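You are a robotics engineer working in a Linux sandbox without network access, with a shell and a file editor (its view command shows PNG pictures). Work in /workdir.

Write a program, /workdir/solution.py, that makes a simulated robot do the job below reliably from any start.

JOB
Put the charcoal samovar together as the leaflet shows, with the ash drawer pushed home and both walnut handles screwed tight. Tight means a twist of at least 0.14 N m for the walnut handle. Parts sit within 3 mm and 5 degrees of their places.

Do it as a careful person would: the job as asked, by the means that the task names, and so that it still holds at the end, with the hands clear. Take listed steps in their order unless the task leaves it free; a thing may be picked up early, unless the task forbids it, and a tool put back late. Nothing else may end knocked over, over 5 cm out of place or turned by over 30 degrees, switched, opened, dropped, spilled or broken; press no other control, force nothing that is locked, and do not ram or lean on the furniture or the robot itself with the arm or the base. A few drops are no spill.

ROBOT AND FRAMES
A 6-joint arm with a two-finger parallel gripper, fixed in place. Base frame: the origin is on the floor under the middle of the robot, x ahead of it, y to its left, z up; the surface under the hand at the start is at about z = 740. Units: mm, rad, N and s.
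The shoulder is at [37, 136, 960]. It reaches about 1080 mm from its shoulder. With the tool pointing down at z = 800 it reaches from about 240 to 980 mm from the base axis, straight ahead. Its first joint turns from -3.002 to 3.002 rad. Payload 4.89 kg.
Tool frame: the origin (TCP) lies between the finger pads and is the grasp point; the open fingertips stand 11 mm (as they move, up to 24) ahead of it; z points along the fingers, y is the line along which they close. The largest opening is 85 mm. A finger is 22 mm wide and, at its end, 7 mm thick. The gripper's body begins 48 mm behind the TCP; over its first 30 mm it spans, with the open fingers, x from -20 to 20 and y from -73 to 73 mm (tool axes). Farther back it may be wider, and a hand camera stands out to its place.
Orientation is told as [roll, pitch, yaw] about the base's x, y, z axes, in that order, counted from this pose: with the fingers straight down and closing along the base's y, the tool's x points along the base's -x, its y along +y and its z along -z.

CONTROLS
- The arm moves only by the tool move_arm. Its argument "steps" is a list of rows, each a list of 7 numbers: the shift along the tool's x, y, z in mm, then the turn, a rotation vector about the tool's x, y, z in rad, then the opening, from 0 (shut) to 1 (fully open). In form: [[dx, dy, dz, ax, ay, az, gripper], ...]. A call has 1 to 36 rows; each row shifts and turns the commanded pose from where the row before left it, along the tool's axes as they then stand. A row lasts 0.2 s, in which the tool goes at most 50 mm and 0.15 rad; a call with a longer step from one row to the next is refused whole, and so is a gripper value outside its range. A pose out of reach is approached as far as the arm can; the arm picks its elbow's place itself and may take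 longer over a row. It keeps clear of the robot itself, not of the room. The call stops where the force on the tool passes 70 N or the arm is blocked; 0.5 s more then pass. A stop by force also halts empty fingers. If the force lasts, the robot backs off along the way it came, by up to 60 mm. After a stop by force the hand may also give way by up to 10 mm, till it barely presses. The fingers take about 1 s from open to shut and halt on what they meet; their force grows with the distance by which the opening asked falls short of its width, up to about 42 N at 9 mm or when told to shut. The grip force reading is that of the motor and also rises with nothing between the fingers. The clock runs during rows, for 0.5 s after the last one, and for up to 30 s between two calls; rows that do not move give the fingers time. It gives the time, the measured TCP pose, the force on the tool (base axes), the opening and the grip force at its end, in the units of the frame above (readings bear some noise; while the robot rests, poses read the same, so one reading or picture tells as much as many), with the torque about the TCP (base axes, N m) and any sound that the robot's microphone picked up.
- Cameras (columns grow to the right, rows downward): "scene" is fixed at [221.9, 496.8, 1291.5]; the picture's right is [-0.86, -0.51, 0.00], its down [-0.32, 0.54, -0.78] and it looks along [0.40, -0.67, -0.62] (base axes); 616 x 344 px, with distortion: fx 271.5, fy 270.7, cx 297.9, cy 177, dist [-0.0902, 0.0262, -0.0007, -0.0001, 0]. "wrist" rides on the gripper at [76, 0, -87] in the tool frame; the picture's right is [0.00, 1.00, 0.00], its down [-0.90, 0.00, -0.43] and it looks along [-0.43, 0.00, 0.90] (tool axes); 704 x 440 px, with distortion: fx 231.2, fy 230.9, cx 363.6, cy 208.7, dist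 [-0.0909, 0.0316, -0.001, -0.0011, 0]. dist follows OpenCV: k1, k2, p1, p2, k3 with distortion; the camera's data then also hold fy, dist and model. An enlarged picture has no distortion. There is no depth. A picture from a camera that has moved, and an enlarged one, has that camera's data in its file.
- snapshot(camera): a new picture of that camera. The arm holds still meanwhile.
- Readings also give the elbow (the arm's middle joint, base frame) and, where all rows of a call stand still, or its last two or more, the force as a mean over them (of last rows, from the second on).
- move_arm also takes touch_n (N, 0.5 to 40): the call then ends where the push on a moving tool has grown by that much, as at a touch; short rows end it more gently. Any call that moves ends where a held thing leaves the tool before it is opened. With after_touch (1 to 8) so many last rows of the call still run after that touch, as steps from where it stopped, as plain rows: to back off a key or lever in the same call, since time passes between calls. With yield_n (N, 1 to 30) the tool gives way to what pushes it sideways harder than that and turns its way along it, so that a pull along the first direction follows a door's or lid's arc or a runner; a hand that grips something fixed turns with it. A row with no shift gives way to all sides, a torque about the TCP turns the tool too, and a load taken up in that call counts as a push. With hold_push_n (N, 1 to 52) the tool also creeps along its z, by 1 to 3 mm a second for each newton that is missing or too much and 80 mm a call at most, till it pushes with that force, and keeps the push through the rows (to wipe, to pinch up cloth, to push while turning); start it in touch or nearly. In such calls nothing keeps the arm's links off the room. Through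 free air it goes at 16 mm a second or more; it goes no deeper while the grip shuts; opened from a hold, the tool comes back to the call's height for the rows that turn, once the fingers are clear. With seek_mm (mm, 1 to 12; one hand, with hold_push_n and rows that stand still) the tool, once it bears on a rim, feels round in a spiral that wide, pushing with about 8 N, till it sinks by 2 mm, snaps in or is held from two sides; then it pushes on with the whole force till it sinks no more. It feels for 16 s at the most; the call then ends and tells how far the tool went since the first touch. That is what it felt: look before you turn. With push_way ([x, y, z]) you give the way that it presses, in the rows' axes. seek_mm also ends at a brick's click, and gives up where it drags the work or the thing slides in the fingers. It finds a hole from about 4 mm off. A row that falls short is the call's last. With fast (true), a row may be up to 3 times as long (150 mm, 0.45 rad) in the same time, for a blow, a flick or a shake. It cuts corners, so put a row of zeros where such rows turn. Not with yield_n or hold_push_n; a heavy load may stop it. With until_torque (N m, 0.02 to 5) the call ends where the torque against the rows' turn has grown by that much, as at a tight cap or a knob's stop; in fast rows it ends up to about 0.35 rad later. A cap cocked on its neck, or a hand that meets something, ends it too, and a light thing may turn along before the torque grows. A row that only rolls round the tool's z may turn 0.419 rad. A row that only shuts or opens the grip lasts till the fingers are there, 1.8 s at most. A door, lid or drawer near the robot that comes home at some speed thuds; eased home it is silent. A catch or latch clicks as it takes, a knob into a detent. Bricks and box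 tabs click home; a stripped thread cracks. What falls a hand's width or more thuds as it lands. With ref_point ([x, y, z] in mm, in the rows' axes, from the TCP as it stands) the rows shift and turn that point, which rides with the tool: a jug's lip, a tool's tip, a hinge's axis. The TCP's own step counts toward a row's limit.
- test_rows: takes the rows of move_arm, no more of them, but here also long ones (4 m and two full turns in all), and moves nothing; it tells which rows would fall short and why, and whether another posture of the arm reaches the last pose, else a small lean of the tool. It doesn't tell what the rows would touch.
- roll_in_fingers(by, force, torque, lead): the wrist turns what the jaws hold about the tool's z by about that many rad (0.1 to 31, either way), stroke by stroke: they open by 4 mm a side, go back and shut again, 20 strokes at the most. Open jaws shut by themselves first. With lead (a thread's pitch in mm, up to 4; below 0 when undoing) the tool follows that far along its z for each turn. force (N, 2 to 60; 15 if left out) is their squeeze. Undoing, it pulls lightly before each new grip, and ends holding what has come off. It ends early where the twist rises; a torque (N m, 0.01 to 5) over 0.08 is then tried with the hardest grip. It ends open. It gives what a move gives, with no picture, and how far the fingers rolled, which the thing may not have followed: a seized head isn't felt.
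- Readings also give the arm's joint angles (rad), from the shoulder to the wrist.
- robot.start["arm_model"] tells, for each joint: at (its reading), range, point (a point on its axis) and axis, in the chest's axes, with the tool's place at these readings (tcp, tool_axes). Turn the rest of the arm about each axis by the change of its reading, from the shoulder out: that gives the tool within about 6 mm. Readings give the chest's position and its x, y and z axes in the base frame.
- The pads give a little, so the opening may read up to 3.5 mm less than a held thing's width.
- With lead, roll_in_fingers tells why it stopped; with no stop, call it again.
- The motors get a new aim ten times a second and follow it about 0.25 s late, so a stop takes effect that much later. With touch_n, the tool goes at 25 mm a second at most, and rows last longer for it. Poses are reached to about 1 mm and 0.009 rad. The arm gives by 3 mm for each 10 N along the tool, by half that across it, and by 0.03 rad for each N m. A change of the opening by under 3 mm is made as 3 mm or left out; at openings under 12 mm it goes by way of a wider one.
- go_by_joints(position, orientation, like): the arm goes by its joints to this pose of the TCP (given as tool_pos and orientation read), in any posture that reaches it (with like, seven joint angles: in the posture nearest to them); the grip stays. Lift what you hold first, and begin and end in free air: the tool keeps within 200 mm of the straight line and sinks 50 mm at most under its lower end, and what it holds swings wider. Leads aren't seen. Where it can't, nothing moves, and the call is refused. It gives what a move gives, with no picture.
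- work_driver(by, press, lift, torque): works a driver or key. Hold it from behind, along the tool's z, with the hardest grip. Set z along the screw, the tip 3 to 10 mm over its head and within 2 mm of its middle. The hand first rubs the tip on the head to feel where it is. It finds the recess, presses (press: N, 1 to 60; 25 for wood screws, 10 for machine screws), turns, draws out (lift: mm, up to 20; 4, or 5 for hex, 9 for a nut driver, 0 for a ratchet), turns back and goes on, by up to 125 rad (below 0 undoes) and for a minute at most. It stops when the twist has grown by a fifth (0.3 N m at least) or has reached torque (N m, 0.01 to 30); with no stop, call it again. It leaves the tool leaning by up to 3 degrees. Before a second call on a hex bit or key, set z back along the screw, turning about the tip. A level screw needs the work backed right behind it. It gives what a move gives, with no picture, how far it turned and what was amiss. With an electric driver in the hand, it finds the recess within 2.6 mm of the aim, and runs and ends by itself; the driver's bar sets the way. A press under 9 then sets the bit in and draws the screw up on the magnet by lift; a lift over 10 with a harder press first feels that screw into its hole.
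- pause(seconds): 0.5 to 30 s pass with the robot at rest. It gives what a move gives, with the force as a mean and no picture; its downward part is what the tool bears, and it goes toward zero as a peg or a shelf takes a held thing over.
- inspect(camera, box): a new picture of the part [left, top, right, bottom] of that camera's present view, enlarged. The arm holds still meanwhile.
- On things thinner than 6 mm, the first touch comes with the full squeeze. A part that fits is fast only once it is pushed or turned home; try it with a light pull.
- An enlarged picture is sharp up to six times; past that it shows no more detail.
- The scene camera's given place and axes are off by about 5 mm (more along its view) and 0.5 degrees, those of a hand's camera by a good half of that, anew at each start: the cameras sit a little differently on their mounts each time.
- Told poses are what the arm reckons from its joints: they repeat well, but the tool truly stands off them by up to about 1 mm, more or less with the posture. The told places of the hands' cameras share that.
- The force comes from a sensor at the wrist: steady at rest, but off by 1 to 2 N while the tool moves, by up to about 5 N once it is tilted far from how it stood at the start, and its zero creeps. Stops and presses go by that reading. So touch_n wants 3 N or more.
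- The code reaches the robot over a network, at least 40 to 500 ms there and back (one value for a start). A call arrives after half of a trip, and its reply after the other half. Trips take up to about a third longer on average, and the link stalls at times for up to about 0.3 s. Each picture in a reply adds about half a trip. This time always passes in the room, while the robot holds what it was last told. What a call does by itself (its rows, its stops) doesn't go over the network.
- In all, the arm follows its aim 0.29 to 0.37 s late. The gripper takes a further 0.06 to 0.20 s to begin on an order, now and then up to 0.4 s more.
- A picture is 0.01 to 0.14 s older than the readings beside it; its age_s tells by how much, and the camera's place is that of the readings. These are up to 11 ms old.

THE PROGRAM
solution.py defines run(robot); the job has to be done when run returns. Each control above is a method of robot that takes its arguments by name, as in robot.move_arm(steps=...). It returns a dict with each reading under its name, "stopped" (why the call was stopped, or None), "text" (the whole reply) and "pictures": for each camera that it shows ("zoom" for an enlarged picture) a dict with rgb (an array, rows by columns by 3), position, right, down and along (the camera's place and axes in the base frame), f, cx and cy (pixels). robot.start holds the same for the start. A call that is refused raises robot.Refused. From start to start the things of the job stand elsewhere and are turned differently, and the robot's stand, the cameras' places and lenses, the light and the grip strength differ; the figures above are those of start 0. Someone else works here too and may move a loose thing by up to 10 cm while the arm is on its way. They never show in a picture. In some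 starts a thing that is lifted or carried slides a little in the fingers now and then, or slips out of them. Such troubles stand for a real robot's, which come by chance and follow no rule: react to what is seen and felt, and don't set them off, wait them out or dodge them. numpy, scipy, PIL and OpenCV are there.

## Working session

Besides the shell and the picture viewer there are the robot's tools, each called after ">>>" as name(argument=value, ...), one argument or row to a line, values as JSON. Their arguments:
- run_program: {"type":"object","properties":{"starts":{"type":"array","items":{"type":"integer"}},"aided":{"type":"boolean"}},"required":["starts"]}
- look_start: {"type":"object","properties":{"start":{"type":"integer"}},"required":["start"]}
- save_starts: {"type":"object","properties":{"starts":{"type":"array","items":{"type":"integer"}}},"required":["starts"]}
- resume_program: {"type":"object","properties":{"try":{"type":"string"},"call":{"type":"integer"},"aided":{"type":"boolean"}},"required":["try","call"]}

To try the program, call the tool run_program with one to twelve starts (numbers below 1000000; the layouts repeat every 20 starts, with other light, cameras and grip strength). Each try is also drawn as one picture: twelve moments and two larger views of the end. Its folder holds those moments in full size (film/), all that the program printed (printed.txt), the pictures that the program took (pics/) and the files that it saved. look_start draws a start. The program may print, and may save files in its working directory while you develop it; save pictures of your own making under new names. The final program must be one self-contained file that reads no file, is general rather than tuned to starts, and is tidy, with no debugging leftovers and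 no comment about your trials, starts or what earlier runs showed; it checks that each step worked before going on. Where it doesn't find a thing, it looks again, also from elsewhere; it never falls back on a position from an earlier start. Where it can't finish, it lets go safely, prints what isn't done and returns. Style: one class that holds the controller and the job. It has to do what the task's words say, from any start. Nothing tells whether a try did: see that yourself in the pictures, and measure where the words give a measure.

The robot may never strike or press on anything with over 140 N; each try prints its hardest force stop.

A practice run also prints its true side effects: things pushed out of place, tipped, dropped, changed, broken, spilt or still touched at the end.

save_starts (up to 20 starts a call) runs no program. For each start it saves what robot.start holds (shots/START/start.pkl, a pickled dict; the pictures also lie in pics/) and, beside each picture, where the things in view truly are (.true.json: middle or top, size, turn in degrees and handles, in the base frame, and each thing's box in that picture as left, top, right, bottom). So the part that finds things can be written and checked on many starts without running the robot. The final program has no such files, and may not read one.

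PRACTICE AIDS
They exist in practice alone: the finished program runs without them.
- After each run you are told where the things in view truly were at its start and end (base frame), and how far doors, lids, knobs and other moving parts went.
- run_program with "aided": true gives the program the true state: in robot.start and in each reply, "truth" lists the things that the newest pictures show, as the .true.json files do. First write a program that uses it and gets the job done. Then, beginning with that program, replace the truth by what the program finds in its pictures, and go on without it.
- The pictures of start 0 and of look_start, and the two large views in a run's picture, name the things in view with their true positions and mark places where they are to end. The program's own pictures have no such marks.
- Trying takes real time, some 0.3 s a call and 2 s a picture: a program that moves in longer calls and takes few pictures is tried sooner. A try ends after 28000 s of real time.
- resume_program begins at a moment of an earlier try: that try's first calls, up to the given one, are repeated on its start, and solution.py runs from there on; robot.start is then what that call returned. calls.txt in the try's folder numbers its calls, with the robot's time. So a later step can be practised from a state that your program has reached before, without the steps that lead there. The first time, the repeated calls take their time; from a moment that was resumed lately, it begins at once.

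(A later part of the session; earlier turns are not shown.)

View /workdir/runs/031_start114/film.png

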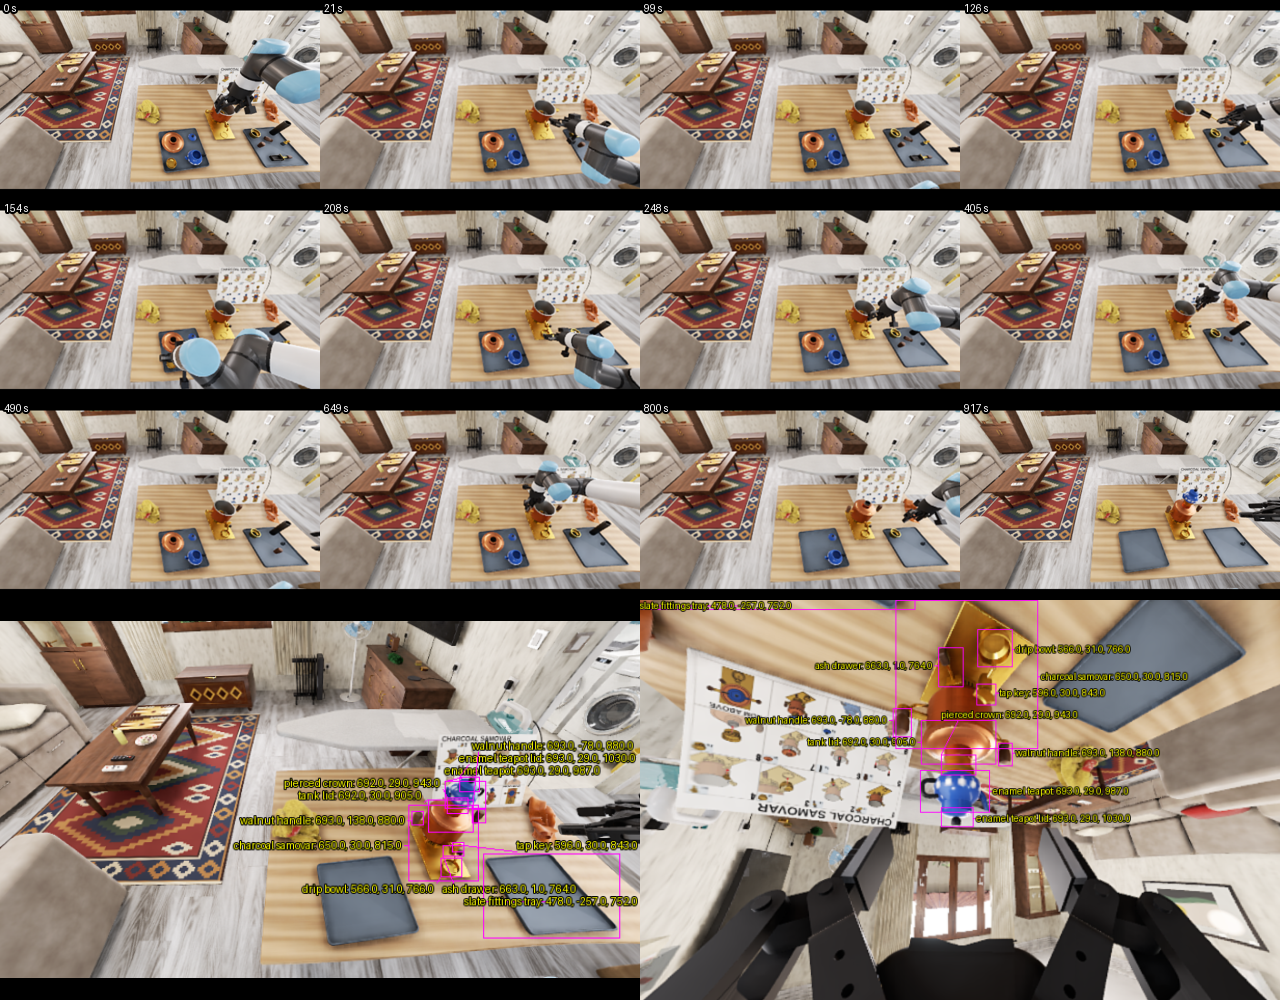

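```bash
cd /workdir && python -m py_compile solution.py && echo compiled; for d in runs/030_start* runs/031_start*; do echo "== $d"; cat $d/printed.txt | cut -c1-160 | head -12; done; grep -n "^class \|^def \|^import\|^from" solution.py
```

```text
compiled
== runs/030_start108
The samovar is put together.
== runs/030_start109
The samovar is put together.
== runs/030_start110
The samovar is put together.
== runs/030_start111
The samovar is put together.
== runs/030_start112
Once more: the walnut handle is no longer there.
The samovar is put together.
== runs/030_start113
Once more: the ash drawer is not seen to sit right.
Once more: the fingers missed the pierced crown.
The samovar is put together.
== runs/031_start114
Once more: the tank lid slipped.
The samovar is put together.
== runs/031_start115
The samovar is put together.
== runs/031_start116
Once more: the pierced crown slipped.
The samovar is put together.
== runs/031_start117
The samovar is put together.
== runs/031_start118
The samovar is put together.
== runs/031_start119
The samovar is put together.
8:from functools import lru_cache
9:from itertools import product
10:from types import SimpleNamespace
12:import cv2
13:import numpy as np
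14:from numpy.linalg import inv, norm
15:from scipy.spatial import cKDTree
16:from scipy.spatial.distance import cdist
17:from scipy.spatial.transform import Rotation
29:def pose(xyz=(0, 0, 0), turn=(0, 0, 0)):
37:def frame_of(origin, axes):
42:def camera_of(picture):
46:def spin(angle):
50:def pointing(yaw, lean=0.0):
55:def apply(T, points):
59:def about(point, T):
64:def turn_of(T):
68:def angle_between(a, b):
72:def tilt_of(T):
76:def swing(a, b, share=1.0):
84:def wrap(angle):
92:def lathe(profile, at=(0, 0, 0), sides=40, phase=0.0):
99:def prism(corners, low, high):
106:def box(x0, x1, y0, y1, z0, z1):
110:def slab(x0, x1, y0, y1, radius, profile):
125:def rounded(x0, x1, y0, y1, z0, z1, radius):
132:def tube(path, radii, heading=0.0):
145:def handle_arm(side):
228:def mesh(shape, patch=8):
260:def model_of(kind):
268:def tip_reach(gap):
274:def hand_of(gap):
312:def colour_gains(rgb):
320:def make_view(picture, camera, gains, screens):
329:def material_maps(image):
347:def vivid(image):
353:def edge_maps(image):
367:def by_warmth(view):
374:def pixels(view, points):
379:def on_level(view, pixel, height):
385:def scale_at(view, point):
390:def in_frame(view, uv):
394:def facing(model, T):
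399:def triangles(model, T):
404:def screen_triangles(view, but=None):
410:def hidden(points, tris):
424:def outline(view, model, T, screens, count=400):
449:def surface(view, model, T, screens, count=500):
460:def direction_of(normals):
464:def shifted_mean(maps, layers, uv, reach):
475:def nearest_edges(view, uv, normals, reach):
494:def adjust(sights, placing, spreads, reaches, count=400, guess=0, slides=True):
530:def is_lid_on_teapot(thing):
535:def refit(thing, views, spreads, reaches, axes=np.eye(4)):
572:def judge(view, thing, colours):
593:def agrees(fit):
598:def convince(fits):
605:def slide(view, colours, model, P, screens, reach):
621:def unclaimed(view, share):
639:def patches(colour, size, count):
648:def attitudes(kind, tilts):
658:def candidates(view, colours, kind, tilts, floor_at, spots=None):
703:def leaflet_step(kind, seat, way_in, leans=(-0.35, 0, 0.35), sits_on=None):
753:def new_thing(kind, at=None, state='missing'):
760:def middle_of(thing):
764:def corners_of(thing):
768:def spins_of(kind):
774:def alike_poses(kind, P):
779:def nearest_alike(kind, goal, P):
788:def turned_over(kind, P):
792:def tidied(kind, P):
802:def grips_for(part, sites, leans, lean_cost=1.5):
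827:def course_of(T):
834:def hand_clearance(gap, T, points):
843:class SamovarBuilder:
1856:def run(robot):
```

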